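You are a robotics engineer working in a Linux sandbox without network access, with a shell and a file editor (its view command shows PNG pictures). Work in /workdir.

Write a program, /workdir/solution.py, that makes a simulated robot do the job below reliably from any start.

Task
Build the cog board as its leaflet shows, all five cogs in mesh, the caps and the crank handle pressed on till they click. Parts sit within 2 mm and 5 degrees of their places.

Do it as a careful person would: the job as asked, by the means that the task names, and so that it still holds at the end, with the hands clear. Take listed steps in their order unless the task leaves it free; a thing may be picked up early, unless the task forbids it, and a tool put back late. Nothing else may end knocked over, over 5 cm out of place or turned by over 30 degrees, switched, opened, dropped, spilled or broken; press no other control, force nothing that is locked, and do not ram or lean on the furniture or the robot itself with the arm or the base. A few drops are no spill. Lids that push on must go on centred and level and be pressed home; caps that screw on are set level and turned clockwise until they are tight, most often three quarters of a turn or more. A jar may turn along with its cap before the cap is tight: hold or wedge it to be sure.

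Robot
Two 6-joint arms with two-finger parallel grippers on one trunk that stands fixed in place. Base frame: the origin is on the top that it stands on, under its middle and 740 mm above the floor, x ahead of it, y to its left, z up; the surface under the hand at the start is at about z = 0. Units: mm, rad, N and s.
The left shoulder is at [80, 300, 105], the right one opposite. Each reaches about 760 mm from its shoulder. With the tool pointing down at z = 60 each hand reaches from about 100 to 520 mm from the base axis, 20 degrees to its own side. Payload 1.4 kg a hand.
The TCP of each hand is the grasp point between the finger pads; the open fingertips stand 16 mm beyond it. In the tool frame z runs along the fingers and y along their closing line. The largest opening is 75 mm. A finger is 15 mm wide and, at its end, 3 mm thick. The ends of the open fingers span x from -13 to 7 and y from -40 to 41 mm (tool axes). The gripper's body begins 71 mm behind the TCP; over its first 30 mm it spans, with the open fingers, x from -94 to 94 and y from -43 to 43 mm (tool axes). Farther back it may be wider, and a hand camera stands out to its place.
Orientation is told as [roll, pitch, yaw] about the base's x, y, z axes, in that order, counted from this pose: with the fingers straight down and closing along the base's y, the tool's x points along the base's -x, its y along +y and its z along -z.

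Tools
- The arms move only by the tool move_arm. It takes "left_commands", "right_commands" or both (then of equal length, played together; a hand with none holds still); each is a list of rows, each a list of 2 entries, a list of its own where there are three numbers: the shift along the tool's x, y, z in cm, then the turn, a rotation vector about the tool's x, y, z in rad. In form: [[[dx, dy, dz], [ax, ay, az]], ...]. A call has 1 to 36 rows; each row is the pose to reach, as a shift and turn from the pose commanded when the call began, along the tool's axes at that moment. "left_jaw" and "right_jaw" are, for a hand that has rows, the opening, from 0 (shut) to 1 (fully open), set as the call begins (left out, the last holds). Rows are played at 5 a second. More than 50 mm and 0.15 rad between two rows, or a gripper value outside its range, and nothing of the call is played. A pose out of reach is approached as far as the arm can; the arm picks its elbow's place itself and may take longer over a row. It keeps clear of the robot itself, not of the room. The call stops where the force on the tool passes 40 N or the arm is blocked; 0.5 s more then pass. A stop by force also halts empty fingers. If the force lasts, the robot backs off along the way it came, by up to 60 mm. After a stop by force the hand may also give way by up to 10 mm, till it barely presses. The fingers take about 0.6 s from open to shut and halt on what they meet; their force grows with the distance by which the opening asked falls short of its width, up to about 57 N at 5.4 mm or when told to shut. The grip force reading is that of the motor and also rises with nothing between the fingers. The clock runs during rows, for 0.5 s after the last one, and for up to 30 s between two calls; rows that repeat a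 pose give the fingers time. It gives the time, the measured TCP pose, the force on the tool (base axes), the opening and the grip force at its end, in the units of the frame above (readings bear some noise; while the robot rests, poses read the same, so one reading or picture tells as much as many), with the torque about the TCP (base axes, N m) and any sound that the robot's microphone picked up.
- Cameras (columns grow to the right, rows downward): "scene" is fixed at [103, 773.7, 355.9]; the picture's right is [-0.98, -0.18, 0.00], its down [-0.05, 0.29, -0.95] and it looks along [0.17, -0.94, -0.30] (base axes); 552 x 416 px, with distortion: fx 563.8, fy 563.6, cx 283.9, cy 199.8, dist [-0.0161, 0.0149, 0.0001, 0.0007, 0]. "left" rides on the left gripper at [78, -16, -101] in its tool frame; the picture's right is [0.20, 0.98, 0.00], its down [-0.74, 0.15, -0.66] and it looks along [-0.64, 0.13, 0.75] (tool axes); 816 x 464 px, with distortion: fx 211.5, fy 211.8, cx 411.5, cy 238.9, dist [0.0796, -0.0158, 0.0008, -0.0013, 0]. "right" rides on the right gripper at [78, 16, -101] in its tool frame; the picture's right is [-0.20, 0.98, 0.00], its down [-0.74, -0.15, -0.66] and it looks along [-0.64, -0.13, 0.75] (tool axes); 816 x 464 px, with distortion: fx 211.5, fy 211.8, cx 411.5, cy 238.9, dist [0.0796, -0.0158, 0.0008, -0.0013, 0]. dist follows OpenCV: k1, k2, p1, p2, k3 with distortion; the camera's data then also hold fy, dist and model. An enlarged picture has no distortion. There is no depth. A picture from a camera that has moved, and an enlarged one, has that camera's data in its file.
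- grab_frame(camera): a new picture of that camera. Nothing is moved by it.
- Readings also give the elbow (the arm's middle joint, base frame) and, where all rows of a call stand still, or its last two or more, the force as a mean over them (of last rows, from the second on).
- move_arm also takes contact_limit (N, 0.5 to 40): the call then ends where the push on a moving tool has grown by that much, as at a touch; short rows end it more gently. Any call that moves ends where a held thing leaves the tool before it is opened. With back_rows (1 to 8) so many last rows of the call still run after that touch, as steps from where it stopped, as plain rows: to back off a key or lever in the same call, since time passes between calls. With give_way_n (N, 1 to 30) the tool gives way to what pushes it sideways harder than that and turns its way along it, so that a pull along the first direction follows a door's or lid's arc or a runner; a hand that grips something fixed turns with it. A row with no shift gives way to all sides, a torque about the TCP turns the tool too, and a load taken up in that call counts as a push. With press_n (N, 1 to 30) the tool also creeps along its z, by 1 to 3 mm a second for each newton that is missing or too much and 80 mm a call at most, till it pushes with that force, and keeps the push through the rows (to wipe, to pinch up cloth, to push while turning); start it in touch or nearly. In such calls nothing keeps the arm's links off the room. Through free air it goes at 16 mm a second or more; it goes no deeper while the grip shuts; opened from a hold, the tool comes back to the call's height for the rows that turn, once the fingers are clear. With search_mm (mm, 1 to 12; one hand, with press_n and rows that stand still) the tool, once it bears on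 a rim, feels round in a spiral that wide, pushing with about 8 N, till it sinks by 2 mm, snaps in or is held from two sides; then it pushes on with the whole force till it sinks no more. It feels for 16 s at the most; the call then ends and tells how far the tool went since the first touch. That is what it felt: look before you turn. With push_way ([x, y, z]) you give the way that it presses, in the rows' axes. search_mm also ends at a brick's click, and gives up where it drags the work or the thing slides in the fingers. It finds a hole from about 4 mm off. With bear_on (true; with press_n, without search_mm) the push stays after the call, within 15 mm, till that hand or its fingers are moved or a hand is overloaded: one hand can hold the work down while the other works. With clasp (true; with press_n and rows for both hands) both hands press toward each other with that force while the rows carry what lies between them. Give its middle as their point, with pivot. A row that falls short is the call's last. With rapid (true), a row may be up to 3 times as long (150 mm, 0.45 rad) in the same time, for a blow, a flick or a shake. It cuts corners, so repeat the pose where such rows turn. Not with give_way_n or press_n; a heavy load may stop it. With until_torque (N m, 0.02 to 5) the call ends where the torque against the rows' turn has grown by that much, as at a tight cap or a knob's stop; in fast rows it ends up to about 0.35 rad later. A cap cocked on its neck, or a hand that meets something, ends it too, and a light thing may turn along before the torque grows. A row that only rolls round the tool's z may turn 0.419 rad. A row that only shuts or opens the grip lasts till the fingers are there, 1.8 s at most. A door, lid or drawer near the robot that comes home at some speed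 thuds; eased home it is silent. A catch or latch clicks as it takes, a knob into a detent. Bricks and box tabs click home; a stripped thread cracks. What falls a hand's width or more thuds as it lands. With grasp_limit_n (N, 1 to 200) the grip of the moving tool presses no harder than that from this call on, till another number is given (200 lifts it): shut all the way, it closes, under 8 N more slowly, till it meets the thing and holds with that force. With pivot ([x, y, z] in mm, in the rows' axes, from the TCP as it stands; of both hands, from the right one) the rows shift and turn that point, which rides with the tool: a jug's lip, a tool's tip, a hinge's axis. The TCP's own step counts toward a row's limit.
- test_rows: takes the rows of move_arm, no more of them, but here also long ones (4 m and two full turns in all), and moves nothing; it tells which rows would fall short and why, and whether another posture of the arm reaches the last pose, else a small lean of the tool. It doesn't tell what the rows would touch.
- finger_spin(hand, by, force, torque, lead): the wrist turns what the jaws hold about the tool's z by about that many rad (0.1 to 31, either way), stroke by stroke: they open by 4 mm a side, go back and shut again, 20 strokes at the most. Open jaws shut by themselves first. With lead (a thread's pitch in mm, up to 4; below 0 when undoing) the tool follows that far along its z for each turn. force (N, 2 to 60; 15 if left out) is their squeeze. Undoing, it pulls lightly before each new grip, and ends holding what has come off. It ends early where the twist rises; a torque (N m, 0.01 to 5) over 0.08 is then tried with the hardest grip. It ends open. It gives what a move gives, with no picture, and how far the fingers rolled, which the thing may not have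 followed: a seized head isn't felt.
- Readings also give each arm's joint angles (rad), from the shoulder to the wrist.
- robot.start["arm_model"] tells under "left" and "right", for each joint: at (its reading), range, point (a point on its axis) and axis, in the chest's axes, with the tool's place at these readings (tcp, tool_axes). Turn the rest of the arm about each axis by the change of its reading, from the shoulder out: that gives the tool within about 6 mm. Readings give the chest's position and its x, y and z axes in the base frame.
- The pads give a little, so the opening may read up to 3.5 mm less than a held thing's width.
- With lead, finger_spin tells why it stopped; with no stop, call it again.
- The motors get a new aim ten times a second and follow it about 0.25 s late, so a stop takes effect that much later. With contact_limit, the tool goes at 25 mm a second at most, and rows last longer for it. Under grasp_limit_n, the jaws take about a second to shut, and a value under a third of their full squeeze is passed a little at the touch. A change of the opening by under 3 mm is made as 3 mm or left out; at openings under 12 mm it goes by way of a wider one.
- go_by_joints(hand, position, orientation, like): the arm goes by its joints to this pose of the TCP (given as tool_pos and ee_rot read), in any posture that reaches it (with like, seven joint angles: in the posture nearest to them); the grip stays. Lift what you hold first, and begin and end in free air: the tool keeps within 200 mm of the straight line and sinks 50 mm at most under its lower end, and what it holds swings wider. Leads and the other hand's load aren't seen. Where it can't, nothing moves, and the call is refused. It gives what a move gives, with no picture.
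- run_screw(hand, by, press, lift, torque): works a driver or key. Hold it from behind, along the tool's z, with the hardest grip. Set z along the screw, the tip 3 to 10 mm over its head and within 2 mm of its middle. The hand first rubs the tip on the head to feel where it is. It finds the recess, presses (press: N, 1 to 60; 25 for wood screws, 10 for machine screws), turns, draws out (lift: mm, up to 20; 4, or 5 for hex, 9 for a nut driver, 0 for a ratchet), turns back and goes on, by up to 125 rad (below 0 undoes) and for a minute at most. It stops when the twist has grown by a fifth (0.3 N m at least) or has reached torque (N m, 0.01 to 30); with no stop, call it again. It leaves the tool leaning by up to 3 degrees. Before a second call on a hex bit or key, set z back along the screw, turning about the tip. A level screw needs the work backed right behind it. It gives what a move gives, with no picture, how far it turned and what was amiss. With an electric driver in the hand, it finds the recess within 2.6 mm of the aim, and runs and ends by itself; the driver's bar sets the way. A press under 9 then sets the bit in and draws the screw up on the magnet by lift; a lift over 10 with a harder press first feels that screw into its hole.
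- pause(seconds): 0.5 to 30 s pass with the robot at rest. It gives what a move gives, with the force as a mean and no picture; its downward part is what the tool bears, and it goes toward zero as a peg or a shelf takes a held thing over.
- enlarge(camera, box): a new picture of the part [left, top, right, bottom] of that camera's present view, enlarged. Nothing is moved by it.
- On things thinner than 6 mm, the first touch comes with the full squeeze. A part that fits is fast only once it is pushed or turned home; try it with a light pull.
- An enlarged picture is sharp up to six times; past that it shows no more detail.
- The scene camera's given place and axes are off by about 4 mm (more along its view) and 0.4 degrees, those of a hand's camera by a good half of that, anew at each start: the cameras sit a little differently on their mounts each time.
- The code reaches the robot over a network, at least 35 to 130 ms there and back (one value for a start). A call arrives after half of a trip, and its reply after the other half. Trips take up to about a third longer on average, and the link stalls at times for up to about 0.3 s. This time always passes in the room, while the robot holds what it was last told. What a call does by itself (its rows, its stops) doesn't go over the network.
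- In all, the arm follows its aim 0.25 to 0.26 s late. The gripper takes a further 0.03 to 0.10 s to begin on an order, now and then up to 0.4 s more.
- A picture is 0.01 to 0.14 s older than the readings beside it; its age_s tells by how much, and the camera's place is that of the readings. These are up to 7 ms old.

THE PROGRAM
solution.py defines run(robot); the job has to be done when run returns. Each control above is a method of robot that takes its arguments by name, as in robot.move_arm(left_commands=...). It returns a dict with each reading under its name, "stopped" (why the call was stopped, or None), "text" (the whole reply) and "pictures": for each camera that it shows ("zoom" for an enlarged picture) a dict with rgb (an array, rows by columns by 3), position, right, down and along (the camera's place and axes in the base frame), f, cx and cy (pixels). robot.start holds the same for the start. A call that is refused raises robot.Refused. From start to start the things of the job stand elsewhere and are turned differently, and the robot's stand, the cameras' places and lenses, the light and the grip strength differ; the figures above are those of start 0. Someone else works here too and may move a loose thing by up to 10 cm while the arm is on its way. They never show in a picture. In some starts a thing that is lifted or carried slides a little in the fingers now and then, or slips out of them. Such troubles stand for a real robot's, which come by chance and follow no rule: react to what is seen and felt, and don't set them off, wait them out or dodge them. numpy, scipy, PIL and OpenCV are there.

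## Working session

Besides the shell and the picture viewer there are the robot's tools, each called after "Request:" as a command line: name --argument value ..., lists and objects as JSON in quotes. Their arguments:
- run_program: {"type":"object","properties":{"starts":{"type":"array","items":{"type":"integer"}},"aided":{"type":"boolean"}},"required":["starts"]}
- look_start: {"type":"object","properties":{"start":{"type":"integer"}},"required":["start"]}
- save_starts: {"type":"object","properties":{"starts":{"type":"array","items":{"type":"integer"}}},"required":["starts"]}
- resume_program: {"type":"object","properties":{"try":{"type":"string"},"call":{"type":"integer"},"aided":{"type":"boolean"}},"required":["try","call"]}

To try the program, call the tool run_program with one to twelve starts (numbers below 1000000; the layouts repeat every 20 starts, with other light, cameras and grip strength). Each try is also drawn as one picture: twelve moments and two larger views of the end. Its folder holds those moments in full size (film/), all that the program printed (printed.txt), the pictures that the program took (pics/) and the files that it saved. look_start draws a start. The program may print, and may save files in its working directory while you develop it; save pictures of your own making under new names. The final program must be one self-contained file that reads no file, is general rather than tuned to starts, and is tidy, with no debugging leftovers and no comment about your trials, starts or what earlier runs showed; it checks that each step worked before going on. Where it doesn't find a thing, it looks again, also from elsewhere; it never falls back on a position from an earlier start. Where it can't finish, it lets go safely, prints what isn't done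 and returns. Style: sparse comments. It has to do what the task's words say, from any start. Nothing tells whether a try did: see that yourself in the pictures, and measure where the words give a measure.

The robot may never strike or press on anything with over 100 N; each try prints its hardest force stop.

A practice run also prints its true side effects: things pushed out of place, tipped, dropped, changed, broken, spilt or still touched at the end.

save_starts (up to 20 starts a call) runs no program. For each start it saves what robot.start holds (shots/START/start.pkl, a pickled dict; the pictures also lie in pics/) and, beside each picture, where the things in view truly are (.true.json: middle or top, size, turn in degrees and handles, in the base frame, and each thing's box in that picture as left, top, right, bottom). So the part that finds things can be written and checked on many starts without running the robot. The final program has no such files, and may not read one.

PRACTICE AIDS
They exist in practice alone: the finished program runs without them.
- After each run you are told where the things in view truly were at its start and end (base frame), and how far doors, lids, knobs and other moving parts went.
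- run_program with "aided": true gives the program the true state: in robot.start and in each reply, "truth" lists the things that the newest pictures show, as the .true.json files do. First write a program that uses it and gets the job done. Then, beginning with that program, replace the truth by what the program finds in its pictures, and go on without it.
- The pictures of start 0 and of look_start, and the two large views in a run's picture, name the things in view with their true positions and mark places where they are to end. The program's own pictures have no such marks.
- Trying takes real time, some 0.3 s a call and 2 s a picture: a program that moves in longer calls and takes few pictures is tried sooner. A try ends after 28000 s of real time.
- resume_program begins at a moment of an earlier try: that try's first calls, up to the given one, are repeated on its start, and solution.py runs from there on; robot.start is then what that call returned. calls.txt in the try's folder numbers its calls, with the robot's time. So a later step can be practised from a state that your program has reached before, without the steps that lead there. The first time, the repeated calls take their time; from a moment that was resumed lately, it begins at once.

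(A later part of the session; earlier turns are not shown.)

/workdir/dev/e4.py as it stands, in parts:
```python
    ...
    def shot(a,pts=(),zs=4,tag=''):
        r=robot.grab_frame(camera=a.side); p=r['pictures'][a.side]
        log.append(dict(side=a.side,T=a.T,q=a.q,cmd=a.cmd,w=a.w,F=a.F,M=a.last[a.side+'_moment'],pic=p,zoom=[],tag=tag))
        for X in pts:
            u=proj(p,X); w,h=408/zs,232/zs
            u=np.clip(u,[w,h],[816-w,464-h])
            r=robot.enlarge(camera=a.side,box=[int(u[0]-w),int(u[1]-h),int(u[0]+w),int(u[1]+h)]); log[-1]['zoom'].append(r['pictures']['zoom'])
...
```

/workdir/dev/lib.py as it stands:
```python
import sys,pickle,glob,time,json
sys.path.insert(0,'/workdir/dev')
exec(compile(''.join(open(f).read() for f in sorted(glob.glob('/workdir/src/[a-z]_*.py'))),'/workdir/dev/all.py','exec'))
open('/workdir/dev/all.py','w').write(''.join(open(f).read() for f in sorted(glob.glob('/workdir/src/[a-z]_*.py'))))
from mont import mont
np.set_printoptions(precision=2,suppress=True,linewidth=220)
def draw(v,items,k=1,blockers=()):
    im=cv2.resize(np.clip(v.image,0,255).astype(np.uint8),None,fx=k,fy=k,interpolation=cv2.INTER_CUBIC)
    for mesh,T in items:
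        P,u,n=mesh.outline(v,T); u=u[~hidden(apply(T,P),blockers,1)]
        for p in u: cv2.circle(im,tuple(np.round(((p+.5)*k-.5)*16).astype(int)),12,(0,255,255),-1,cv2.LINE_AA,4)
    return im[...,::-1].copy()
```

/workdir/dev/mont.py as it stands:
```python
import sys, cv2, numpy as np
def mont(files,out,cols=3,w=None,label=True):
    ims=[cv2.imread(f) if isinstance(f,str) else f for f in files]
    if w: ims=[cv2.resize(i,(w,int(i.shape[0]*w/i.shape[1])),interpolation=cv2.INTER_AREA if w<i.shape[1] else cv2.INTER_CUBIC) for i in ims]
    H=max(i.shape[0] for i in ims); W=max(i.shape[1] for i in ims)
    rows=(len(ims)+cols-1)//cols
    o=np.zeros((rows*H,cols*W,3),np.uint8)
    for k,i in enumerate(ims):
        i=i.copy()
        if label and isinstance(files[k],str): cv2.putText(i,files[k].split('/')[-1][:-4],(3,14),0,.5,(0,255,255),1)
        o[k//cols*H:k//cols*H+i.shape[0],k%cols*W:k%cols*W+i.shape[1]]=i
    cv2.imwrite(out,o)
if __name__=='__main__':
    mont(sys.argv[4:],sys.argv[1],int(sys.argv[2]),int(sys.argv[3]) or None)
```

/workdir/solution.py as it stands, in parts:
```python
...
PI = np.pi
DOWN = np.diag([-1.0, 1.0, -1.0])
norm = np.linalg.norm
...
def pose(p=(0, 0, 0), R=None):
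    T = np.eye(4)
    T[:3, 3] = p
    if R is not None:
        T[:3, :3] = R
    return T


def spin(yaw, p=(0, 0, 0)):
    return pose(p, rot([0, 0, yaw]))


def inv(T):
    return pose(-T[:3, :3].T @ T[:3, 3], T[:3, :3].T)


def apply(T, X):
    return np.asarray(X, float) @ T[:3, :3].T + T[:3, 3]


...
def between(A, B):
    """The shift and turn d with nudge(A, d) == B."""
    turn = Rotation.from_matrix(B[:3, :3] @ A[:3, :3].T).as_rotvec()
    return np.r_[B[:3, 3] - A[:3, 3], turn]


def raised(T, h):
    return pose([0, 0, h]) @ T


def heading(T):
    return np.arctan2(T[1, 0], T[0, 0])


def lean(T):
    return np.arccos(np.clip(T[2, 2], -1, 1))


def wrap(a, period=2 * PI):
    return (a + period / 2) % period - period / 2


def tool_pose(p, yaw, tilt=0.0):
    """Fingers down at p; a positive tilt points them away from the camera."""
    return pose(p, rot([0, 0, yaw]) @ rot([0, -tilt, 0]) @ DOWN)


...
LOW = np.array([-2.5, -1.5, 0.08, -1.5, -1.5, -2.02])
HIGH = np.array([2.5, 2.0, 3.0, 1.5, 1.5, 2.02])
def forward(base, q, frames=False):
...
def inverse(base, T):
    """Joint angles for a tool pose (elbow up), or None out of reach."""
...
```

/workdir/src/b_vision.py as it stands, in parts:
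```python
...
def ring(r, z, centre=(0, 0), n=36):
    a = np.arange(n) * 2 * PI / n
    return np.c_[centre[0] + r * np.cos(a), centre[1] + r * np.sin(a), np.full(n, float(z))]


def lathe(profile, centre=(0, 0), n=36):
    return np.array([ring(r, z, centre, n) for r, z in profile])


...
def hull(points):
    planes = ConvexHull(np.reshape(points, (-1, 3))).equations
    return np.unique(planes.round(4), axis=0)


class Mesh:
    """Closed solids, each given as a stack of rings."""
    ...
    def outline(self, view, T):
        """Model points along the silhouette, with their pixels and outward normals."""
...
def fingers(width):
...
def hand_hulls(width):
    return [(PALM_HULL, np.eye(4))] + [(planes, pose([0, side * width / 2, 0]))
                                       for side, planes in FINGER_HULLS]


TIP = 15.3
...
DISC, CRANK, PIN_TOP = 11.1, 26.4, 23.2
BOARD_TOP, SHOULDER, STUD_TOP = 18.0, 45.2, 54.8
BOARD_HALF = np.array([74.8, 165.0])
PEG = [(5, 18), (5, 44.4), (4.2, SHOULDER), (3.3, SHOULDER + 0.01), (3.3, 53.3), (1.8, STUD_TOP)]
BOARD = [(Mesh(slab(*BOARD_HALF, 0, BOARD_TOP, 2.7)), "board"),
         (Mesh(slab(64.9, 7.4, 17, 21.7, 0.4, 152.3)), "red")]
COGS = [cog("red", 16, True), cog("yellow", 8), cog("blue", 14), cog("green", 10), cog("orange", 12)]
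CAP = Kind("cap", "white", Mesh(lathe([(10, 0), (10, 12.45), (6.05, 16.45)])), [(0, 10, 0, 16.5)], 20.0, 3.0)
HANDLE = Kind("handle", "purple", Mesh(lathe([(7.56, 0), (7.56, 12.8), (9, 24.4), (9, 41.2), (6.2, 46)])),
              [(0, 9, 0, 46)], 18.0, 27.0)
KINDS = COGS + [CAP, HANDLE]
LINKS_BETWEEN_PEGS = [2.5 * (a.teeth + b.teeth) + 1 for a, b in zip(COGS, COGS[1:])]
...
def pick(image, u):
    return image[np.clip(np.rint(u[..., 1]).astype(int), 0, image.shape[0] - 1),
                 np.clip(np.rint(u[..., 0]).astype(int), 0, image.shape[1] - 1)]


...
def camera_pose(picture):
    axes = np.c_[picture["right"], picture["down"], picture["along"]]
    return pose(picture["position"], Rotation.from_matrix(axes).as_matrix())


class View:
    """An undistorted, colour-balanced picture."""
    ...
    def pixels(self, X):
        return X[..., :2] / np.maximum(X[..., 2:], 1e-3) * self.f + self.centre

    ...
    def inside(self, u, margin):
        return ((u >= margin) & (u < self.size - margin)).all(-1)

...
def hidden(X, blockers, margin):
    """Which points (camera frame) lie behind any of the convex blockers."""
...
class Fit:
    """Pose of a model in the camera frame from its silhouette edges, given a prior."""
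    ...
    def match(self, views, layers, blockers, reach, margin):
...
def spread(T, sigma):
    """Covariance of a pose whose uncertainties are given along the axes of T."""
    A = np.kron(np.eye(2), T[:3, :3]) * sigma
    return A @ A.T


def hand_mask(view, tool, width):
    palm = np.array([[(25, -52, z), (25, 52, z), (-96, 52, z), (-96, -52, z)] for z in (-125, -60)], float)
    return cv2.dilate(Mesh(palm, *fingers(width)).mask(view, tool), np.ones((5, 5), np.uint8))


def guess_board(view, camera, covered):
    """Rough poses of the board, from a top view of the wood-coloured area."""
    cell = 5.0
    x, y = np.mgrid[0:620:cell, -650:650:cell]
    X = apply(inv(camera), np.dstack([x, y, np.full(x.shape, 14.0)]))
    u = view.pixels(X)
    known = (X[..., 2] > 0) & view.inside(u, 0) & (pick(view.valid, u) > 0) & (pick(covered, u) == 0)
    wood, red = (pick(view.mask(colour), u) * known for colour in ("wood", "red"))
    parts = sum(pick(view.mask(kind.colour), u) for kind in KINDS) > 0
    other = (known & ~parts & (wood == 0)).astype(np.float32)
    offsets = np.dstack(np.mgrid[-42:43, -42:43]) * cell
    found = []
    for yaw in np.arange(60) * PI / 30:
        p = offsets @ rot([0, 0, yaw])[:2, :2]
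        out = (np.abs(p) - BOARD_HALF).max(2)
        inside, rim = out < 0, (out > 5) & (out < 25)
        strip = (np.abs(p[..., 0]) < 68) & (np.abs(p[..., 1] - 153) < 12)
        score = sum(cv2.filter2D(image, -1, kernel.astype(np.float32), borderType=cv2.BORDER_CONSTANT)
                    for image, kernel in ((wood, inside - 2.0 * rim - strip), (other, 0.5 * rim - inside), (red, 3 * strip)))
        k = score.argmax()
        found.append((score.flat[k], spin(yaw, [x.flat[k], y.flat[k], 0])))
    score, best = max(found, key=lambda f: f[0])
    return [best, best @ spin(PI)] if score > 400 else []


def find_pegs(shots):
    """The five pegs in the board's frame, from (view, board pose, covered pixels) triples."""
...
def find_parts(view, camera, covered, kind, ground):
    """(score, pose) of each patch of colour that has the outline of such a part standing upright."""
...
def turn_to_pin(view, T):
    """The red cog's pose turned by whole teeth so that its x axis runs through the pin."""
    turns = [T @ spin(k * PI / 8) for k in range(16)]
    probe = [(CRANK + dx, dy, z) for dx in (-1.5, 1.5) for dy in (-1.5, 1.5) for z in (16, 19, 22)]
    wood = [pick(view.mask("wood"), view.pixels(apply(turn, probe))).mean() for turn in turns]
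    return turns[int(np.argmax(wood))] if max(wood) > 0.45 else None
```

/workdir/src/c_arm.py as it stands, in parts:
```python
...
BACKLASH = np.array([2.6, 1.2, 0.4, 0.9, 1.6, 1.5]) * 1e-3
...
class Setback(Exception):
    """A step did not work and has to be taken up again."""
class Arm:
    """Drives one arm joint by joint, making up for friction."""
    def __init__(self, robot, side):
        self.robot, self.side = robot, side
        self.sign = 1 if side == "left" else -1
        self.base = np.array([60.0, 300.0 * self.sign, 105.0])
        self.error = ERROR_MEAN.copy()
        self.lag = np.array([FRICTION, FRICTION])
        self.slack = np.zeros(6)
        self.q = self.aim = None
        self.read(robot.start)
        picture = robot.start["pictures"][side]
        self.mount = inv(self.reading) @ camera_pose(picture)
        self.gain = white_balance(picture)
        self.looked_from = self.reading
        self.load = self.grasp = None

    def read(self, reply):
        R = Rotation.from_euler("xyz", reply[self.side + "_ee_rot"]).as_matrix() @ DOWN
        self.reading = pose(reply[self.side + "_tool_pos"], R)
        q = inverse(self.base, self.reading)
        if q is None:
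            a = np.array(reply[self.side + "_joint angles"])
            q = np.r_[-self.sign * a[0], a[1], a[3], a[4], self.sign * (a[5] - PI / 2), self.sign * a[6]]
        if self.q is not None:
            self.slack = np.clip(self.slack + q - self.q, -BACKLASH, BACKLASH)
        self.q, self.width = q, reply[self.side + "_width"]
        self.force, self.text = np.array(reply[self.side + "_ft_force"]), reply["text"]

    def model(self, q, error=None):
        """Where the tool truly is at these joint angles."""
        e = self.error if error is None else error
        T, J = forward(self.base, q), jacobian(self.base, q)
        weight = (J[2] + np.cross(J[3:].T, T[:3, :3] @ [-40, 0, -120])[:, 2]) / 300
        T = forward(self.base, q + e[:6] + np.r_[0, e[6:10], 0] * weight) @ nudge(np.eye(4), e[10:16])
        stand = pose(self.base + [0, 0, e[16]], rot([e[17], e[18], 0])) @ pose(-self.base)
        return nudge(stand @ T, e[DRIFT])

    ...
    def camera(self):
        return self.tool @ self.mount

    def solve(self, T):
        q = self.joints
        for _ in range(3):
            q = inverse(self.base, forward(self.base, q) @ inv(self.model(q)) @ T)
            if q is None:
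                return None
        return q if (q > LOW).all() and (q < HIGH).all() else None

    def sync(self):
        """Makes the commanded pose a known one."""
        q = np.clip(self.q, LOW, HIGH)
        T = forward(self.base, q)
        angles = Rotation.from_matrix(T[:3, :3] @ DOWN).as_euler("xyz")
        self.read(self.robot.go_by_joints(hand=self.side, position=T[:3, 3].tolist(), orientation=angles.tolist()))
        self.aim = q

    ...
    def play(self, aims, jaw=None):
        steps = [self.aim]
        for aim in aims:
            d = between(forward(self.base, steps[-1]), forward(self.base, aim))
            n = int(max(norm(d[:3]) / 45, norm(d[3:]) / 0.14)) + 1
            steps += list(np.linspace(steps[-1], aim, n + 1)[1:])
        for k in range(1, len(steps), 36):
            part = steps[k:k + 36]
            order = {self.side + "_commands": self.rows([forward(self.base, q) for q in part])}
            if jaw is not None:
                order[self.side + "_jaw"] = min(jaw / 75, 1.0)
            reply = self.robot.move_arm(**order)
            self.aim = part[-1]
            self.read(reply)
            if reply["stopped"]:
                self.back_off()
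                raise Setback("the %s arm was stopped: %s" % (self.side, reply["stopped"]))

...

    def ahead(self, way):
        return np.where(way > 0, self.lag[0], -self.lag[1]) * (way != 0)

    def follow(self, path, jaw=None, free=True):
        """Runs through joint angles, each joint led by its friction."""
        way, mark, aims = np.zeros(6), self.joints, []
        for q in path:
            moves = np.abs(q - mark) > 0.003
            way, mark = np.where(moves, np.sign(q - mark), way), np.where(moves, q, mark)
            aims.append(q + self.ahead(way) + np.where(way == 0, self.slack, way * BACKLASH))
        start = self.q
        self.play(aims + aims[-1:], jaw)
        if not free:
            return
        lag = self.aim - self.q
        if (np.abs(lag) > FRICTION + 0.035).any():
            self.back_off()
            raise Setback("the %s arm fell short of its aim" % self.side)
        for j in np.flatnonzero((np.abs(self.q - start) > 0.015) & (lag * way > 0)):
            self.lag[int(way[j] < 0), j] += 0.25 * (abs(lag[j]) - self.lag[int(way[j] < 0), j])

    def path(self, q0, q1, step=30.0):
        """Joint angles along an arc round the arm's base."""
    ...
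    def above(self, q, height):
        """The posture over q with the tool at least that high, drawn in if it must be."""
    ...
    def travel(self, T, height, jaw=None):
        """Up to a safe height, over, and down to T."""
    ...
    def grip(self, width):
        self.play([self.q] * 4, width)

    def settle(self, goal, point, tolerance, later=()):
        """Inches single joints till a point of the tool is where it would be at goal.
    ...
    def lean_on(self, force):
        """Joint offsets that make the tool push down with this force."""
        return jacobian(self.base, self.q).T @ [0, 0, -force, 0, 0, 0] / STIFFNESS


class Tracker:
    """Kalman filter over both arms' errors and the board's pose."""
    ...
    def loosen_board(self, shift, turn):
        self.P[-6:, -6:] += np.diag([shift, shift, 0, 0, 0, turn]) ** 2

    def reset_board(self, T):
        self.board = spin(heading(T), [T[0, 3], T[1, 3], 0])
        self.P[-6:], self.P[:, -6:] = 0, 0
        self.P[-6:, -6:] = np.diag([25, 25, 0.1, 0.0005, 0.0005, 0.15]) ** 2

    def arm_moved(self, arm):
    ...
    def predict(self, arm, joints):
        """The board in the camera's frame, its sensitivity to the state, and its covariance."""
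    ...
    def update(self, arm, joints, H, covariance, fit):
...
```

```bash
cd /workdir && python3 - <<'EOF'
s=open('src/c_arm.py').read()
s=s.replace('''        self.mount = inv(self.reading) @ camera_pose(picture)
''','''        self.mount = self.told_mount = inv(self.reading) @ camera_pose(picture)
''')
a=s.index('    def read(self, reply):'); b=s.index('    def model(self')
s=s[:a]+'''    def read(self, reply):
        a = np.array(reply[self.side + "_joint angles"])
        R = Rotation.from_euler("xyz", reply[self.side + "_ee_rot"]).as_matrix() @ DOWN
        self.width, self.text = reply[self.side + "_width"], reply["text"]
        self.force = np.array(reply[self.side + "_ft_force"])
        self.arrive(pose(reply[self.side + "_tool_pos"], R),
                    np.r_[-self.sign * a[0], a[1], a[3], a[4], self.sign * (a[5] - PI / 2), self.sign * a[6]])

    def arrive(self, reading, rough):
        q = inverse(self.base, reading)
        q = rough if q is None else q
        if self.q is not None:
            self.slack = np.clip(self.slack + q - self.q, -BACKLASH, BACKLASH)
        self.q, self.reading = q, reading

'''+s[b:]
a=s.index('        way, mark, aims = np.zeros(6)'); b=s.index('        if not free:')
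s=s[:a]+'''        way, mark, turned, aims = np.zeros(6), self.joints, self.q, []
        for q in path:
            moves = np.abs(q - mark) > 0.003
            new = np.where(moves, np.sign(q - mark), way)
            turned, way, mark = np.where(new != way, mark, turned), new, np.where(moves, q, mark)
            aims.append(q + self.ahead(way) + np.where(way == 0, self.slack, way * BACKLASH))
        self.play(aims + aims[-1:], jaw)
        moved = (self.q - turned) * way > 0.012
        self.slack = np.where(moved, way * BACKLASH, self.slack)
'''+s[b:]
s=s.replace("np.flatnonzero((np.abs(self.q - start) > 0.015) & (lag * way > 0))","np.flatnonzero(moved & (lag * way > 0))")
s=s.replace('''            self.read(reply)
            if reply["stopped"]:''','''            self.read(reply)
            trace(self, reply, part)  #dbg
            if reply["stopped"]:''')
s=s.replace('''    def ahead(self, way):''','''    def can_reach(self, postures):
        rows = self.rows([forward(self.base, q) for q in postures])
        return "short" not in self.robot.test_rows(**{self.side + "_commands": rows})["text"]

    def ahead(self, way):''')
open('src/c_arm.py','w').write(s)
EOF
cat > src/d_eyes.py <<'EOF'


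# ---------------------------------------------------------------- what is where

class Thing:
    """A loose part as last seen."""

    def __init__(self, kind, T, score):
        self.kind, self.pose, self.score = kind, T, score


class Seat:
    """A place on the board; `pose` is that of the part in it, in the board's frame."""

    def __init__(self, kind, peg, level, entry):
        self.kind, self.peg, self.level, self.entry = kind, peg, level, entry
        self.name = kind.name if kind is not CAP else "cap over the " + COGS[peg].name
        self.pose = None


class Scene:
    """Keeps track of the board and the parts through the hand cameras."""

    def __init__(self, robot, arms):
        self.robot, self.arms = robot, arms
        self.tracker = Tracker(arms)
        self.pegs, self.peg_doubt = None, None
        self.things, self.overviews = [], []
        self.seats = [Seat(kind, k, BOARD_TOP, STUD_TOP) for k, kind in enumerate(COGS)]
        self.seats += [Seat(CAP, k, SHOULDER, STUD_TOP) for k in range(5)]
        self.seats.append(Seat(HANDLE, 0, BOARD_TOP + 12, BOARD_TOP + PIN_TOP))

    @property
    def board(self):
        return self.tracker.board

    def filled(self):
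        return [seat for seat in self.seats if seat.pose is not None]

    def ground(self, p):
        on_board = self.board is not None and (np.abs(apply(inv(self.board), p)[:2]) < BOARD_HALF).all()
        return BOARD_TOP if on_board else 2.0

    def goal(self, seat):
        """Where a seat's part belongs on the board; cogs turned to mesh, the crank as in the leaflet."""
        if seat.kind is HANDLE:
            return pose(np.r_[apply(self.seats[0].pose, [CRANK, 0, 0])[:2], seat.level])
        phase = -PI / 2
        if seat.kind.teeth and seat.peg:
            mate = self.seats[seat.peg - 1]
            dx, dy = self.pegs[seat.peg] - self.pegs[mate.peg]
            line = np.arctan2(dy, dx)
            phase = line + PI + (PI - wrap(heading(mate.pose) - line, 2 * PI / mate.kind.teeth) * mate.kind.teeth) / seat.kind.teeth
        return spin(phase, np.r_[self.pegs[seat.peg], seat.level])

    # pictures

    def wide(self, arm):
        return self.take(arm, self.robot.grab_frame(camera=arm.side)["pictures"][arm.side])

    def zoom(self, arm, centre, radius):
        """An enlarged picture of a ball round a point of the room."""
        lens = self.robot.start["pictures"][arm.side]
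        X = apply(inv(arm.camera), centre)
        x = X[:2] / max(X[2], 30)
        u = x * (1 + lens["dist"][0] * min(x @ x, 2)) * lens["f"] + [lens["cx"], lens["cy"]]
        size = np.array(lens["rgb"].shape[1::-1])
        half = size / 2 / np.clip(size[1] / 2 / (radius * lens["f"] / max(X[2], 30) * np.sqrt(1 + x @ x)), 1.5, 5)
        u = np.clip(u, half, size - half)
        box = [int(v) for v in np.r_[np.ceil(u - half), u + half]]
        return self.take(arm, self.robot.enlarge(camera=arm.side, box=box)["pictures"]["zoom"])

    def take(self, arm, picture):
        arm.arrive(camera_pose(picture) @ inv(arm.told_mount), arm.q)
        self.tracker.arm_moved(arm)
        return View(picture, arm.gain)

    def blockers(self, arm, board=None, but=None):
        """Convex bodies that may hide things from this camera."""
        tool = inv(arm.mount)
        out = [(planes, tool @ T) for planes, T in hand_hulls(arm.width)]
        if arm.load is not None and but is not arm:
            out += [(planes, tool @ arm.grasp) for planes in arm.load.hulls]
        if self.board is not None:
            board = inv(arm.camera) @ self.board if board is None else board
            out += [(planes, board @ seat.pose) for seat in self.filled() if seat is not but for planes in seat.kind.hulls]
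        return out

    def covered(self, arm, view):
        mask = hand_mask(view, inv(arm.mount), arm.width)
        if arm.load is not None:
            mask |= arm.load.mesh.mask(view, inv(arm.mount) @ arm.grasp)
        return mask

    def calibrate(self, arm, view):
        """Corrects the camera's place on the hand from the fingers' outline."""
        T = inv(arm.mount)
        roots = hull([(x, y, z) for x in (-100, 8) for y in (-90, 90) for z in (-70, -38)])
        fit = Fit([view], [(Mesh(*[solid[1:] for solid in fingers(arm.width)]), "dark")], T, arm.mount_doubt,
                  [(roots, T)], [6, 4, 2.5, 1.5, 1, 0.7])
        note("mount", arm.side, fit.quality, fit.seen, between(arm.told_mount, inv(fit.pose)))  #dbg
        snap("mount", [view], [(Mesh(*fingers(arm.width)), fit.pose)])  #dbg
        if fit.quality > 0.4:
            arm.mount, arm.mount_doubt = inv(fit.pose), fit.covariance + np.diag([0.3] * 3 + [0] * 3) ** 2

    # the board

    def fit_board(self, arm, views):
        T, H, covariance = self.tracker.predict(arm, arm.joints)
        doubt = np.sqrt(np.trace(covariance[:3, :3]) + 200 ** 2 * np.trace(covariance[3:, 3:]))
        reaches = [r for r in (28, 20, 14, 10, 6, 3.5, 2, 1.2, 0.8) if r < max(2.5 * doubt, 7)]
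        layers = BOARD + ([] if self.pegs is None else [(Mesh(*[lathe(PEG, p, 20) for p in self.pegs]), None)])
        fit = Fit(views, layers, T, covariance, self.blockers(arm, T), reaches)
        share = (fit.agree + 3) / (fit.seen + 3)
        fit.good = (fit.agree[0] > 60 and share[0] > 0.7 and share[1] > 0.5 and share[-1] > 0.3 and fit.surprise < 9
                    and np.trace(fit.covariance[:3, :3]) < 3 ** 2)
        fit.accept = lambda: self.tracker.update(arm, arm.joints, H, covariance, fit)
        note("board", arm.side, fit.good, fit.agree, fit.seen, "doubt %.1f surprise %.1f" % (doubt, fit.surprise), np.sqrt(np.diag(fit.covariance))[:3])  #dbg
        return fit

    def see_board(self, arm, views):
        """Updates the board's pose, searching for it anew if it is not where it was."""
        tracker = self.tracker
        before = tracker.board, tracker.P.copy()
        fit = None
        if self.board is not None:
            for shift in (0.2, 5):
                tracker.loosen_board(shift, shift / 150)
                fit = self.fit_board(arm, views)
                if fit.good:
                    break
        if fit is None or not fit.good:
            tries = []
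            for T in guess_board(views[0], arm.camera, self.covered(arm, views[0])):
                tracker.reset_board(T)
                fit = self.fit_board(arm, views)
                if fit.good and (fit.agree[1] > 15 or fit.agree[2:].sum() > 80):
                    tries.append((fit, tracker.board))
            if not tries:
                tracker.board, tracker.P = before
                snap("noboard", views, [] if fit is None else [(m, fit.pose) for m, _ in BOARD])  #dbg
                return False
            fit, tracker.board = max(tries, key=lambda t: 2 * t[0].agree.sum() - t[0].seen.sum())
        fit.accept()
        if self.pegs is not None:
            self.refine_pegs(views, fit.pose, self.blockers(arm))
        return True

    def refine_pegs(self, views, board, blockers):
        found = np.zeros(5, bool)
        for k, peg in enumerate(self.pegs):
            T = board @ pose(np.r_[peg, 0])
            fit = Fit(views, [(PEG_MESH, None)], T, spread(T, [1, 1, 0.05, 1e-4, 1e-4, 1e-4]), blockers, [2, 1.2, 0.8])
            if fit.agree[0] > 15 and fit.quality > 0.5:
                axes = board[:3, :2]
                noise = np.linalg.inv(axes.T @ fit.information[:3, :3] @ axes + 0.1 * np.eye(2)) + 0.2 ** 2 * np.eye(2)
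                doubt = self.peg_doubt[k] + 0.2 ** 2 * np.eye(2)
                gain = doubt @ np.linalg.inv(doubt + noise)
                self.pegs[k] = peg + gain @ ((inv(board) @ fit.pose)[:2, 3] - peg)
                self.peg_doubt[k], found[k] = doubt - gain @ doubt, True
        return found

    def measure_pegs(self, shots):
        """Finds the pegs in enlarged pictures of the board; true if all five are confirmed."""
        self.pegs = find_pegs([shot[:3] for shot in shots])
        self.peg_doubt = np.array([np.eye(2)] * 5)
        found = sum(self.refine_pegs([view], T, blockers).astype(int) for view, T, _, blockers in shots)
        links = norm(np.diff(self.pegs, axis=0), axis=1)
        note("pegs", self.pegs.ravel(), links, found)  #dbg
        for view, T, _, blockers in shots: snap("pegs", [view], [(PEG_MESH, T @ pose(np.r_[p, 0])) for p in self.pegs])  #dbg
        if found.min() < 2 or np.abs(links - LINKS_BETWEEN_PEGS).max() > 1.5:
            self.pegs = None
        return self.pegs is not None

    # the parts

    def spot_things(self, view, camera, covered, kinds):
        for seat in self.filled():
            covered = covered | cv2.dilate(seat.kind.mesh.mask(view, inv(camera) @ self.board @ seat.pose), np.ones((5, 5), np.uint8))
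        for kind in kinds:
            for score, T in find_parts(view, camera, covered, kind, self.ground):
                same = [t for t in self.things if t.kind is kind and norm(t.pose[:2, 3] - T[:2, 3]) < 28]
                if not same:
                    self.things.append(Thing(kind, T, score))
                elif score > same[0].score:
                    same[0].pose, same[0].score = T, score

    def wanted(self, kind):
        return sum(seat.kind is kind and seat.pose is None for seat in self.seats)

    def best(self, kind):
        """The likeliest sightings, as many as there are such parts left."""
        found = sorted((t for t in self.things if t.kind is kind), key=lambda t: -t.score)
        return found[:self.wanted(kind)]

    def measure(self, arm, views, kind, T, sigma, reaches, but=None):
        """Fits a part near the pose T of the room; gives the fit and the pose."""
        T = inv(arm.camera) @ T
        fit = Fit(views, kind.layers, T, spread(T, sigma), self.blockers(arm, but=but), reaches)
        snap(kind.colour, views, [(kind.mesh, fit.pose)], self.blockers(arm, but=but))  #dbg
        note("measure", kind.name, "%.2f" % fit.quality, fit.seen, (arm.camera @ fit.pose)[:3, 3], "lean %.1f" % np.degrees(lean(arm.camera @ fit.pose)), np.sqrt(np.diag(fit.covariance))[:3])  #dbg
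        return fit, arm.camera @ fit.pose

    def see_thing(self, arm, thing):
        """Looks closely at a loose part and updates its pose; false if it is not about."""
        kind = thing.kind
        view = self.wide(arm)
        others = [t for t in self.things if t is not thing and t.kind is kind]
        found = [(norm(T[:2, 3] - thing.pose[:2, 3]) - 60 * score, T)
                 for score, T in find_parts(view, arm.camera, self.covered(arm, view), kind, self.ground)
                 if norm(T[:2, 3] - thing.pose[:2, 3]) < 140 and not self.seated_at(kind, T)]
        for _, T in sorted(found, key=lambda f: f[0])[:2]:
            close = self.zoom(arm, apply(T, [0, 0, kind.height / 2]), max(kind.radius, kind.height / 2) + 14)
            again = [S for _, S in find_parts(close, arm.camera, self.covered(arm, close), kind, self.ground)
                     if norm(S[:2, 3] - T[:2, 3]) < 12]
            fit, T = self.measure(arm, [close], kind, (again + [T])[0], [5, 5, 4, 0.015, 0.015, 0.1], [4, 2.5, 1.5, 1, 0.7])
            if fit.quality > 0.65:
                pinned = turn_to_pin(close, fit.pose) if kind is COGS[0] else None
                thing.pose, thing.score = T if pinned is None else arm.camera @ pinned, 1 + fit.quality
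                self.things = [t for t in self.things if t not in others or norm(t.pose[:2, 3] - T[:2, 3]) > 20]
                return True
        self.things.remove(thing)
        self.spot_things(view, arm.camera, self.covered(arm, view), [kind])
        return False

    def seated_at(self, kind, T):
        return any(seat.kind is kind and norm((self.board @ seat.pose)[:2, 3] - T[:2, 3]) < 45 for seat in self.filled())

    def see_load(self, arm, views):
        """Updates how the part sits in the fingers."""
        kind, tool = arm.load, inv(arm.mount)
        start = arm.grasp.copy()
        start[1, 3] = 0
        for loose, reaches in ((1, [3, 2, 1.2, 0.8, 0.6]), (3, [9, 6, 4, 2.5, 1.5, 1, 0.6])):
            sigma = np.array([1.2 * loose, 0.5, 1.2 * loose, 0.008, 0.015 * loose ** 2, 0.03 * loose])
            fit = Fit(views, kind.layers, tool @ start, spread(tool, sigma), self.blockers(arm, but=arm), reaches, margin=0.6)
            note("load", kind.name, "%.2f" % fit.quality, fit.seen, "surprise %.1f" % fit.surprise, between(arm.grasp, arm.mount @ fit.pose) * [1, 1, 1, 57, 57, 57], np.sqrt(np.diag(fit.covariance))[:3])  #dbg
            if fit.quality > 0.7 and fit.surprise < 4:
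                break
        snap("load", views, [(kind.mesh, fit.pose)], self.blockers(arm, but=arm))  #dbg
        if fit.quality > 0.55:
            arm.grasp = arm.mount @ fit.pose
        return fit.quality > 0.55

    def see_seat(self, arm, views, seat):
        """Measures the part in a seat; true if it is down and level. A cog's turn is updated."""
        fit, T = self.measure(arm, views, seat.kind, self.board @ seat.pose,
                              [0.6, 0.6, 2, 0.02, 0.02, 0.1], [3.5, 2, 1.2, 0.8], but=seat)
        T = inv(self.board) @ T
        off = T[:3, 3] - self.goal(seat)[:3, 3]
        note("seat", seat.name, off, "lean %.1f turn %.1f" % (np.degrees(lean(T)), np.degrees(wrap(heading(T) - heading(seat.pose)))))  #dbg
        good = fit.quality > 0.55 and norm(off[:2]) < 2 and abs(off[2]) < 1.6 and lean(T) < 0.07
        if good:
            seat.pose = spin(heading(T), np.r_[T[:2, 3], seat.level])
        return good
EOF
cat > src/e_job.py <<'EOF'


# ---------------------------------------------------------------- the job

CLEAR = 85.0
TILTS = (0.0, 0.15, 0.3, 0.42, -0.2, -0.4, -0.55)
YAWS = np.arange(24) * PI / 12


def stance(kind, p, yaw, tilt):
    """The tool's pose when it holds an upright part that stands at p."""
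    rise = kind.tips + 6.3 * np.cos(tilt) + 6.4 * abs(np.sin(tilt))
    return tool_pose(np.add(p, [0, 0, rise]), yaw, tilt) @ pose([0, 0, -9])


def hand_points(width):
    """Points over the fingers, half open and shut on the part, the gripper's body and the camera."""
    points = []
    for solid in fingers(width) + fingers(width + 10):
        for upper, lower, n in zip(solid, solid[1:], (2, 5, 8)):
            points += [upper + (lower - upper) * (k + 1) / n for k in range(n)]
    points.append([(x, y, -71) for x in np.linspace(-94, 94, 13) for y in np.linspace(-43, 43, 7)])
    points.append([(x, y, -85) for x in (85, 105) for y in (-35, 0, 35)])
    return np.vstack(points)


class Job:
    def __init__(self, robot):
        self.arms = [Arm(robot, "left"), Arm(robot, "right")]
        self.scene = Scene(robot, self.arms)
        self.hands = {kind: hand_points(kind.width) for kind in KINDS}
        self.parked = set()
        self.far = 0.0

    # moving about

    def use(self, arm):
        for other in self.arms:
            if other is not arm:
                self.park(other)
        self.parked.discard(arm)

    def station(self, arm, inward, jaw=None):
        """A high viewpoint near the arm's base, swung that many degrees toward the middle."""
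        yaw = -arm.sign * np.radians(inward)
        p = np.r_[arm.base[:2] + 205 * np.array([np.cos(yaw), np.sin(yaw)]), 140]
        arm.travel(tool_pose(p, yaw), self.height(arm), jaw)

    def park(self, arm):
        if arm not in self.parked:
            self.station(arm, -15)
            self.parked.add(arm)

    def height(self, arm):
        """Tool height at which the fingers and their load clear everything."""
        return CLEAR + (TIP + 5 if arm.load is None else max(norm(arm.grasp[:3, 3]), TIP))

    # looking round

    def overview(self, arm, inward, shots=None):
        scene = self.scene
        self.use(arm)
        self.station(arm, inward, 75 if arm.load is None else None)
        view = scene.wide(arm)
        seen = scene.see_board(arm, [view])
        scene.overviews.append((arm, arm.joints, view, scene.covered(arm, view)))
        if seen and shots is not None:
            self.study_board(arm, view, shots)

    def study_board(self, arm, view, shots):
        scene = self.scene
        close = scene.zoom(arm, apply(scene.board, [0, -10, 30]), 85)
        if scene.see_board(arm, [view, close]):
            shots.append((close, inv(arm.camera) @ scene.board, scene.covered(arm, close), scene.blockers(arm)))

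    def list_things(self):
        scene = self.scene
        scene.things = []
        for arm, joints, view, covered in scene.overviews:
            scene.spot_things(view, arm.model(joints) @ arm.mount, covered, [k for k in KINDS if scene.wanted(k)])
        note("things", " | ".join("%s %.2f %d %d" % (t.kind.colour, t.score, *t.pose[:2, 3]) for t in scene.things))  #dbg
        return all(sum(t.score > 0.7 for t in scene.best(kind)) == scene.wanted(kind) for kind in KINDS)

    def survey(self):
        scene, shots = self.scene, []
        for arm in self.arms:
            arm.sync()
            self.station(arm, -15, 75)
            self.parked.add(arm)
        for arm in self.arms:
            scene.calibrate(arm, scene.wide(arm))
            arm.grip(30)
            scene.calibrate(arm, scene.zoom(arm, apply(arm.tool, [0, 0, 0]), 32))
            for inward in (55, 20, -15):
                self.overview(arm, inward, shots)
            self.parked.add(arm)
        for inward in (-55, 80, 0, 40):
            for arm in self.arms[::-1]:
                if scene.board is None or not self.list_things():
                    self.overview(arm, inward, shots)
        if scene.board is None:
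            raise Setback("the board was not found")
        self.list_things()
        self.far = max([t.pose[0, 3] for kind in KINDS for t in scene.best(kind)] + [scene.board[0, 3] + 100])
        for y, turn in ((50, 0.4), (-70, -0.4), (50, -0.4), (-70, 0.4), (0, 0)):
            if shots and scene.measure_pegs(shots):
                return
            p = apply(scene.board, [0, y, 125])
            arm = min(self.arms, key=lambda a: norm(p - a.base))
            yaw = np.arctan2(*(p - arm.base)[1::-1]) + turn
            self.use(arm)
            arm.travel(arm.model(arm.above(arm.goal(tool_pose(p * [1, 1, 0.3], yaw, 0.1)), 125)), 125, 75)
            view = scene.wide(arm)
            if scene.see_board(arm, [view]):
                self.study_board(arm, view, shots)
        raise Setback("the pegs were not found")

    def search(self, kind, near):
        """Looks round again, nearest arm first, till a part of this kind shows."""
        scene = self.scene
        scene.overviews = []
        for inwards in ((55, 20, -15), (-55, 80, 0, 40)):
            for arm in sorted(self.arms, key=lambda a: abs(a.base[1] - near)):
                for inward in inwards:
                    self.overview(arm, inward)
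                    _, _, view, covered = scene.overviews[-1]
                    scene.spot_things(view, arm.camera, covered, [kind])
                    if any(t.score > 0.7 for t in scene.best(kind)):
                        return
        if not scene.best(kind):
            raise Setback("no %s was found" % kind.name)

    # planning

    def obstacles(self, but=None):
        """Upright cylinders (x, y, radius, top) round everything known."""
        scene = self.scene
        parts = [(t.kind, t.pose) for kind in KINDS for t in scene.best(kind) if t is not but]
        parts += [(seat.kind, scene.board @ seat.pose) for seat in scene.filled() if seat is not but]
        out = [(*apply(T, [x, 0, 0])[:2], r, T[2, 3] + top) for kind, T in parts for x, r, _, top in kind.bulk]
        out += [(*apply(scene.board, np.r_[peg, 0])[:2], 5, STUD_TOP + 3) for peg in scene.pegs]
        return np.array(out + [(0, 0, 55, 600)])

    def strain(self, arm, kind, T, part, obstacles, lift):
        """How awkward it is to hold the tool at T, on a part at that pose, and `lift` above; inf if impossible."""
        cost = 0.0
        for h in (lift, 0):
            q = inverse(arm.base, raised(T, h))
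            if q is None:
                return np.inf
            room = np.minimum(q - arm.error[:6] - LOW, HIGH - q + arm.error[:6]).min()
            if room < 0.06 or q[2] < 0.55:
                return np.inf
            cost += 3 * max(0.25 - room, 0) + 1.5 * max(0.95 - q[2], 0)
        points = apply(T, self.hands[kind])
        apart = norm(obstacles[:, :2] - part[:2, 3], axis=1)
        near = obstacles[(apart > 4) & (apart < 200)]
        gaps = np.maximum(norm(points[:, None, :2] - near[:, :2], axis=2) - near[:, 2], points[:, 2:] - near[:, 3] + 1)
        local = apply(inv(self.scene.board), points)
        gap = min(gaps.min(initial=99), np.maximum((np.abs(local[:, :2]) - BOARD_HALF).max(1), local[:, 2] - 15).min(),
                  points[np.abs(self.hands[kind][:, 0]) > 20, 2].min() - 9)
        for x, r, _, top in kind.bulk[2:]:
            gap = min(gap, np.maximum(norm(points[:, :2] - apply(part, [x, 0, 0])[:2], axis=1) - r,
                                      points[:, 2] - part[2, 3] - top).min() + 2)
        if gap < 2:
            return np.inf
        wrist = forward(arm.base, q, True)[1][3]
        ahead = max(points[:, 0].max(), apply(wrist, [0, 0, 74])[0] + 70 * abs(np.cos(q[0])), wrist[0, 3] + 45)
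        crowding = 110 - norm(apply(T, [85, 0, -95])[:2] - arm.base[:2])
        return (cost + 0.25 * q[5] ** 2 + 0.25 * max(7 - gap, 0) + max(ahead - self.far - 60, 0) / 12
                + max(crowding, 0) / 25 + 2.5 * lean(T @ pose(R=DOWN)) ** 2 + norm(T[:2, 3] - arm.base[:2]) / 500)

    def grips(self, arm, kind, part, tilt, obstacles, lift, shift=0.0):
        if norm(part[:2, 3] - arm.base[:2]) > 560:
            return np.full(len(YAWS), np.inf)
        return np.array([self.strain(arm, kind, stance(kind, part[:3, 3], yaw + shift, tilt), part, obstacles, lift)
                         for yaw in YAWS]) + 3 * max(-tilt, 0)

    def routes(self, thing, goal, lift, exact=False):
        """(cost, arm, yaw, tilt) of the ways to take a thing so that the same grip can put it at goal."""
        kind, obstacles = thing.kind, self.obstacles(thing)
        out = []
        for arm in self.arms:
            for tilt in TILTS:
                take = self.grips(arm, kind, thing.pose, tilt, obstacles, 30)
                if np.isfinite(take).any() and goal is not None:
                    put = self.grips(arm, kind, goal, tilt, obstacles, lift, heading(goal) - heading(thing.pose))
                    roomy = np.maximum(put, np.roll(put, 1)) if kind.teeth else put
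                    take = take + (np.minimum(put, roomy.min() + 8) if exact else roomy.min())
                out += [(cost, arm, yaw, tilt) for cost, yaw in zip(take, YAWS) if np.isfinite(cost)]
        return sorted(out, key=lambda route: route[0])

    def first_route(self, thing, routes):
        """The best route that keeps clear of the robot itself."""
        for route in routes[:40]:
            _, arm, yaw, tilt = route
            p = thing.pose[:3, 3]
            inward = np.r_[arm.base[:2] - p[:2], 0]
            if norm(inward) > 210:
                return route
            T = stance(thing.kind, p + 5 * inward / norm(inward), yaw, tilt)
            postures = [arm.solve(raised(T, h)) for h in (CLEAR - p[2], 30, 0)]
            if all(q is not None for q in postures) and arm.can_reach(postures):
                return route
        return None

    def free_spot(self, thing, arm, tilt, goal, lift):
        """Bare ground where this arm can leave the thing and some arm can take it on to goal."""
        scene, kind = self.scene, thing.kind
        spots = np.dstack(np.mgrid[110:420:20, -300:301:20, 2:3]).reshape(3, -1).T if False else \
            np.mgrid[110:420:20, -300:301:20, 2:3].reshape(3, -1).T.astype(float)
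        obstacles = self.obstacles(thing)
        room = kind.radius + 22
        ok = (norm(spots[:, None, :2] - obstacles[:, :2], axis=2) - obstacles[:, 2]).min(1) > room + 8
        ok &= (np.abs(apply(inv(scene.board), spots)[:, :2]) - BOARD_HALF).max(1) > room
        disc = np.vstack([ring(r, 0, n=40) for r in np.linspace(2, kind.radius + 12, 14)])
        bare = np.zeros(len(spots), bool)
        for looker, joints, view, covered in scene.overviews:
            u = view.pixels(apply(inv(looker.model(joints) @ looker.mount), spots[:, None] + disc))
            image = cv2.GaussianBlur(np.log(view.image + 20), (0, 0), 0.8)
            edge = np.sqrt((cv2.Sobel(image, -1, 1, 0) ** 2 + cv2.Sobel(image, -1, 0, 1) ** 2).sum(2)) / 8 > 0.045
            bare |= (view.inside(u, 2) & (pick(view.valid & (1 - covered) & ~edge, u) > 0)).all(1)
        spots = spots[ok & bare]
        worst = np.max([np.abs(norm(spots[:, :2] - a.base[:2], axis=1) - 300) for a in self.arms], 0)
        options = []
        for p in spots[np.argsort(worst)][:24:3]:
            here = self.grips(arm, kind, pose(p), tilt, obstacles, 30).min()
            if np.isfinite(here):
                onward = self.routes(Thing(kind, pose(p), 0), goal, lift)
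                options += [(here + route[0], p) for route in onward[:1]]
        if not options:
            raise Setback("no free place to hand the %s over" % kind.name)
        return min(options, key=lambda option: option[0])[1]

    def best_turn(self, arm, goal, lift, exact=False):
        """The goal turned about its axis so that the load goes there most easily."""
        kind, obstacles = arm.load, self.obstacles()
        turns = [goal @ spin(2 * PI * k / (kind.teeth or 36)) for k in range(kind.teeth or 36)]
        costs = [self.strain(arm, kind, T @ inv(arm.grasp), T, obstacles, lift) + 8 * (exact and k > 0)
                 for k, T in enumerate(turns)]
        note("turn", np.argmin(costs), "%.1f" % min(costs))  #dbg
        return 2 * PI * np.argmin(costs) / len(turns) if np.isfinite(min(costs)) else None

    # handling

    def fetch(self, thing, goal, lift, exact):
        """Picks a thing up; gives the arm and, if it cannot go on to goal, a spot to leave the thing at."""
        scene, kind = self.scene, thing.kind
        for _ in range(4):
            route = self.first_route(thing, self.routes(thing, goal, lift, exact))
            direct = route is not None and route[0] < 14
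            if not direct:
                route = self.first_route(thing, self.routes(thing, None, lift))
            if route is None:
                scene.things.remove(thing)
                raise Setback("the %s is out of reach" % kind.name)
            _, arm, yaw, tilt = route
            note("route", kind.name, direct, "%.1f" % route[0], arm.side, "%.0f" % np.degrees(yaw), tilt, thing.pose[:3, 3])  #dbg
            self.use(arm)
            before = thing.pose
            over = arm.above(arm.goal(stance(kind, before[:3, 3], yaw, tilt)), self.height(arm))
            arm.travel(arm.model(over), self.height(arm), kind.width + 14)
            if not scene.see_thing(arm, thing):
                raise Setback("the %s is not where it was" % kind.name)
            moved = between(before, thing.pose)
            if norm(moved[:2]) < 12 and not (exact and abs(moved[5]) > 0.15):
                break
        else:
            raise Setback("the %s keeps moving" % kind.name)
        spot = None if direct else self.free_spot(thing, arm, tilt, goal, lift)
        self.take(arm, thing, yaw, tilt)
        return arm, spot

    def take(self, arm, thing, yaw, tilt):
        scene, kind = self.scene, thing.kind
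        T = stance(kind, thing.pose[:3, 3], yaw, tilt)
        arm.travel(raised(T, 5), T[2, 3] + kind.height - kind.tips + 12)
        view = scene.zoom(arm, apply(thing.pose, [0, 0, kind.height / 2]), max(kind.radius, kind.height / 2) + 10)
        fit, P = scene.measure(arm, [view], kind, thing.pose, [1.5, 1.5, 1.5, 0.01, 0.01, 0.03], [3.5, 2, 1.2, 0.7])
        if fit.quality < 0.55:
            raise Setback("the %s is not between the fingers" % kind.name)
        thing.pose = P
        T = stance(kind, P[:3, 3], yaw, tilt)
        arm.line(T)
        arm.settle(arm.goal(T), [0, 0, 9], [0.9, 0.9, 1.0, 0.02, 0.02, 0.1])
        grasp = inv(arm.tool) @ P
        arm.grip(0)
        note("grip", kind.name, arm.width, grasp[:3, 3])  #dbg
        if not -4.5 < arm.width - kind.width < 1.5:
            arm.grip(kind.width + 14)
            raise Setback("the grip on the %s failed" % kind.name)
        scene.things.remove(thing)
        arm.load, arm.grasp = kind, grasp

    def lower(self, arm, level):
        """Moves the load straight down to a height; gives how far above it it has stopped."""
        upright = arm.tool @ arm.grasp
        T = raised(spin(heading(upright), upright[:3, 3]), level - upright[2, 3]) @ inv(arm.grasp)
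        arm.follow(arm.path(arm.joints, arm.goal(T), 4), free=False)
        left = (arm.tool @ arm.grasp)[2, 3] - level
        note("lower", "%.1f left %.1f" % (level, left), (inv(self.scene.board) @ arm.tool @ arm.grasp)[:3, 3], "lean %.1f" % np.degrees(lean(arm.tool @ arm.grasp)), arm.force)  #dbg
        return left

    def release(self, arm):
        kind = arm.load
        arm.play([(arm.aim + arm.q) / 2, arm.q])
        arm.grip(kind.width + 10)
        arm.load = None
        T = arm.tool
        arm.travel(arm.model(arm.above(arm.joints, self.height(arm))), T[2, 3] + kind.height - kind.tips + 8)

    def set_down(self, arm, spot):
        kind = arm.load
        turn = self.best_turn(arm, pose(spot), 30)
        if turn is None:
            raise Setback("the %s cannot be set down" % kind.name)
        T = spin(turn, spot + [0, 0, 12])
        arm.travel(T @ inv(arm.grasp), self.height(arm))
        if self.scene.see_load(arm, [self.scene.zoom(arm, apply(arm.tool @ arm.grasp, [0, 0, 12]), kind.radius + 20)]):
            arm.line(T @ inv(arm.grasp))
        self.lower(arm, -2)
        self.scene.things.append(Thing(kind, arm.tool @ arm.grasp, 1))
        self.release(arm)

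    def sight(self, arm, seat):
        """Measures the board, the load, and the cog that the load has to match."""
        scene, kind = self.scene, seat.kind
        target = apply(scene.board @ scene.goal(seat), [0, 0, seat.entry - seat.level])
        load = apply(arm.tool @ arm.grasp, [0, 0, 8])
        radius = norm(load - target) / 2 + (kind.radius + 22 if kind.teeth else 45 if kind is HANDLE else 26)
        views = [scene.wide(arm), scene.zoom(arm, (load + target) / 2, radius)]
        if not scene.see_load(arm, views[1:]):
            raise Setback("the %s cannot be made out in the fingers" % kind.name)
        if not scene.see_board(arm, views):
            raise Setback("the board is not in sight")
        if kind is HANDLE or kind.teeth and seat.peg:
            scene.see_seat(arm, views, scene.seats[max(seat.peg - 1, 0)])

    def line_up(self, arm, seat):
        """Brings the load to just over its peg; gives the joint angles at which it has begun to go on."""
        scene, kind = self.scene, seat.kind
        lift = seat.entry - seat.level + 22
        for _ in range(3):
            goal = scene.board @ scene.goal(seat)
            turn = self.best_turn(arm, goal, lift, kind is COGS[0])
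            if turn is None:
                raise Setback("the %s cannot be put on as it is held" % kind.name)
            goal = goal @ spin(turn)
            over = arm.above(arm.goal(goal @ inv(arm.grasp)), self.height(arm))
            arm.travel(arm.model(over), self.height(arm))
            self.sight(arm, seat)
            if norm(between(goal, scene.board @ scene.goal(seat))[:2]) < 15:
                break
        tolerance = [0.7, 0.7, 2, 0.015, 0.015, 0.02] if kind.teeth else [0.35, 0.35, 1.5, 0.015, 0.015, 0.1]
        for attempt in range(5):
            old, goal = goal, scene.board @ scene.goal(seat)
            goal = goal @ spin(heading(old) - heading(goal) - wrap(heading(old) - heading(goal), 2 * PI / (kind.teeth or 1000)))
            engaged = arm.goal(raised(goal, seat.entry - seat.level - 2) @ inv(arm.grasp))
            ready = engaged - np.eye(6)[1] * 6.5 / norm(goal[:2, 3] - arm.base[:2] - 0)
            miss = between(arm.model(ready) @ arm.grasp, arm.tool @ arm.grasp)
            note("miss", miss * [1, 1, 1, 57, 57, 57])  #dbg
            if norm(miss[:2]) > 4 or abs(miss[2]) > 4:
                arm.travel(arm.model(ready), min(arm.tool[2, 3], arm.model(ready)[2, 3] + 22))
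            arm.settle(engaged, arm.grasp[:3, 3], tolerance, later=[1])
            if attempt and norm(miss[:2]) < 4 * tolerance[0]:
                return engaged
            self.sight(arm, seat)
        raise Setback("the %s could not be lined up" % kind.name)

    def put_on(self, arm, seat):
        scene, kind = self.scene, seat.kind
        engaged = self.line_up(arm, seat)
        note("peg", scene.goal(seat)[:2, 3], "load", (inv(scene.board) @ arm.tool @ arm.grasp)[:3, 3])  #dbg
        dip = np.eye(6)[1] * (engaged[1] - arm.joints[1])
        arm.play([arm.q + dip * share + arm.ahead(np.sign(dip)) for share in (0.3, 0.6, 1, 1)])
        note("dipped", (inv(scene.board) @ arm.tool @ arm.grasp)[:3, 3], arm.force)  #dbg
        scene.tracker.loosen_board(1, 0.005)
        if kind.teeth:
            self.slide_down(arm, seat)
        else:
            self.press(arm, seat)
        T = inv(scene.board) @ arm.tool @ arm.grasp
        seat.pose = spin(heading(T), scene.goal(seat)[:3, 3])
        self.release(arm)
        views = [scene.wide(arm), scene.zoom(arm, apply(scene.board @ seat.pose, [0, 0, 12]), kind.radius + 25)]
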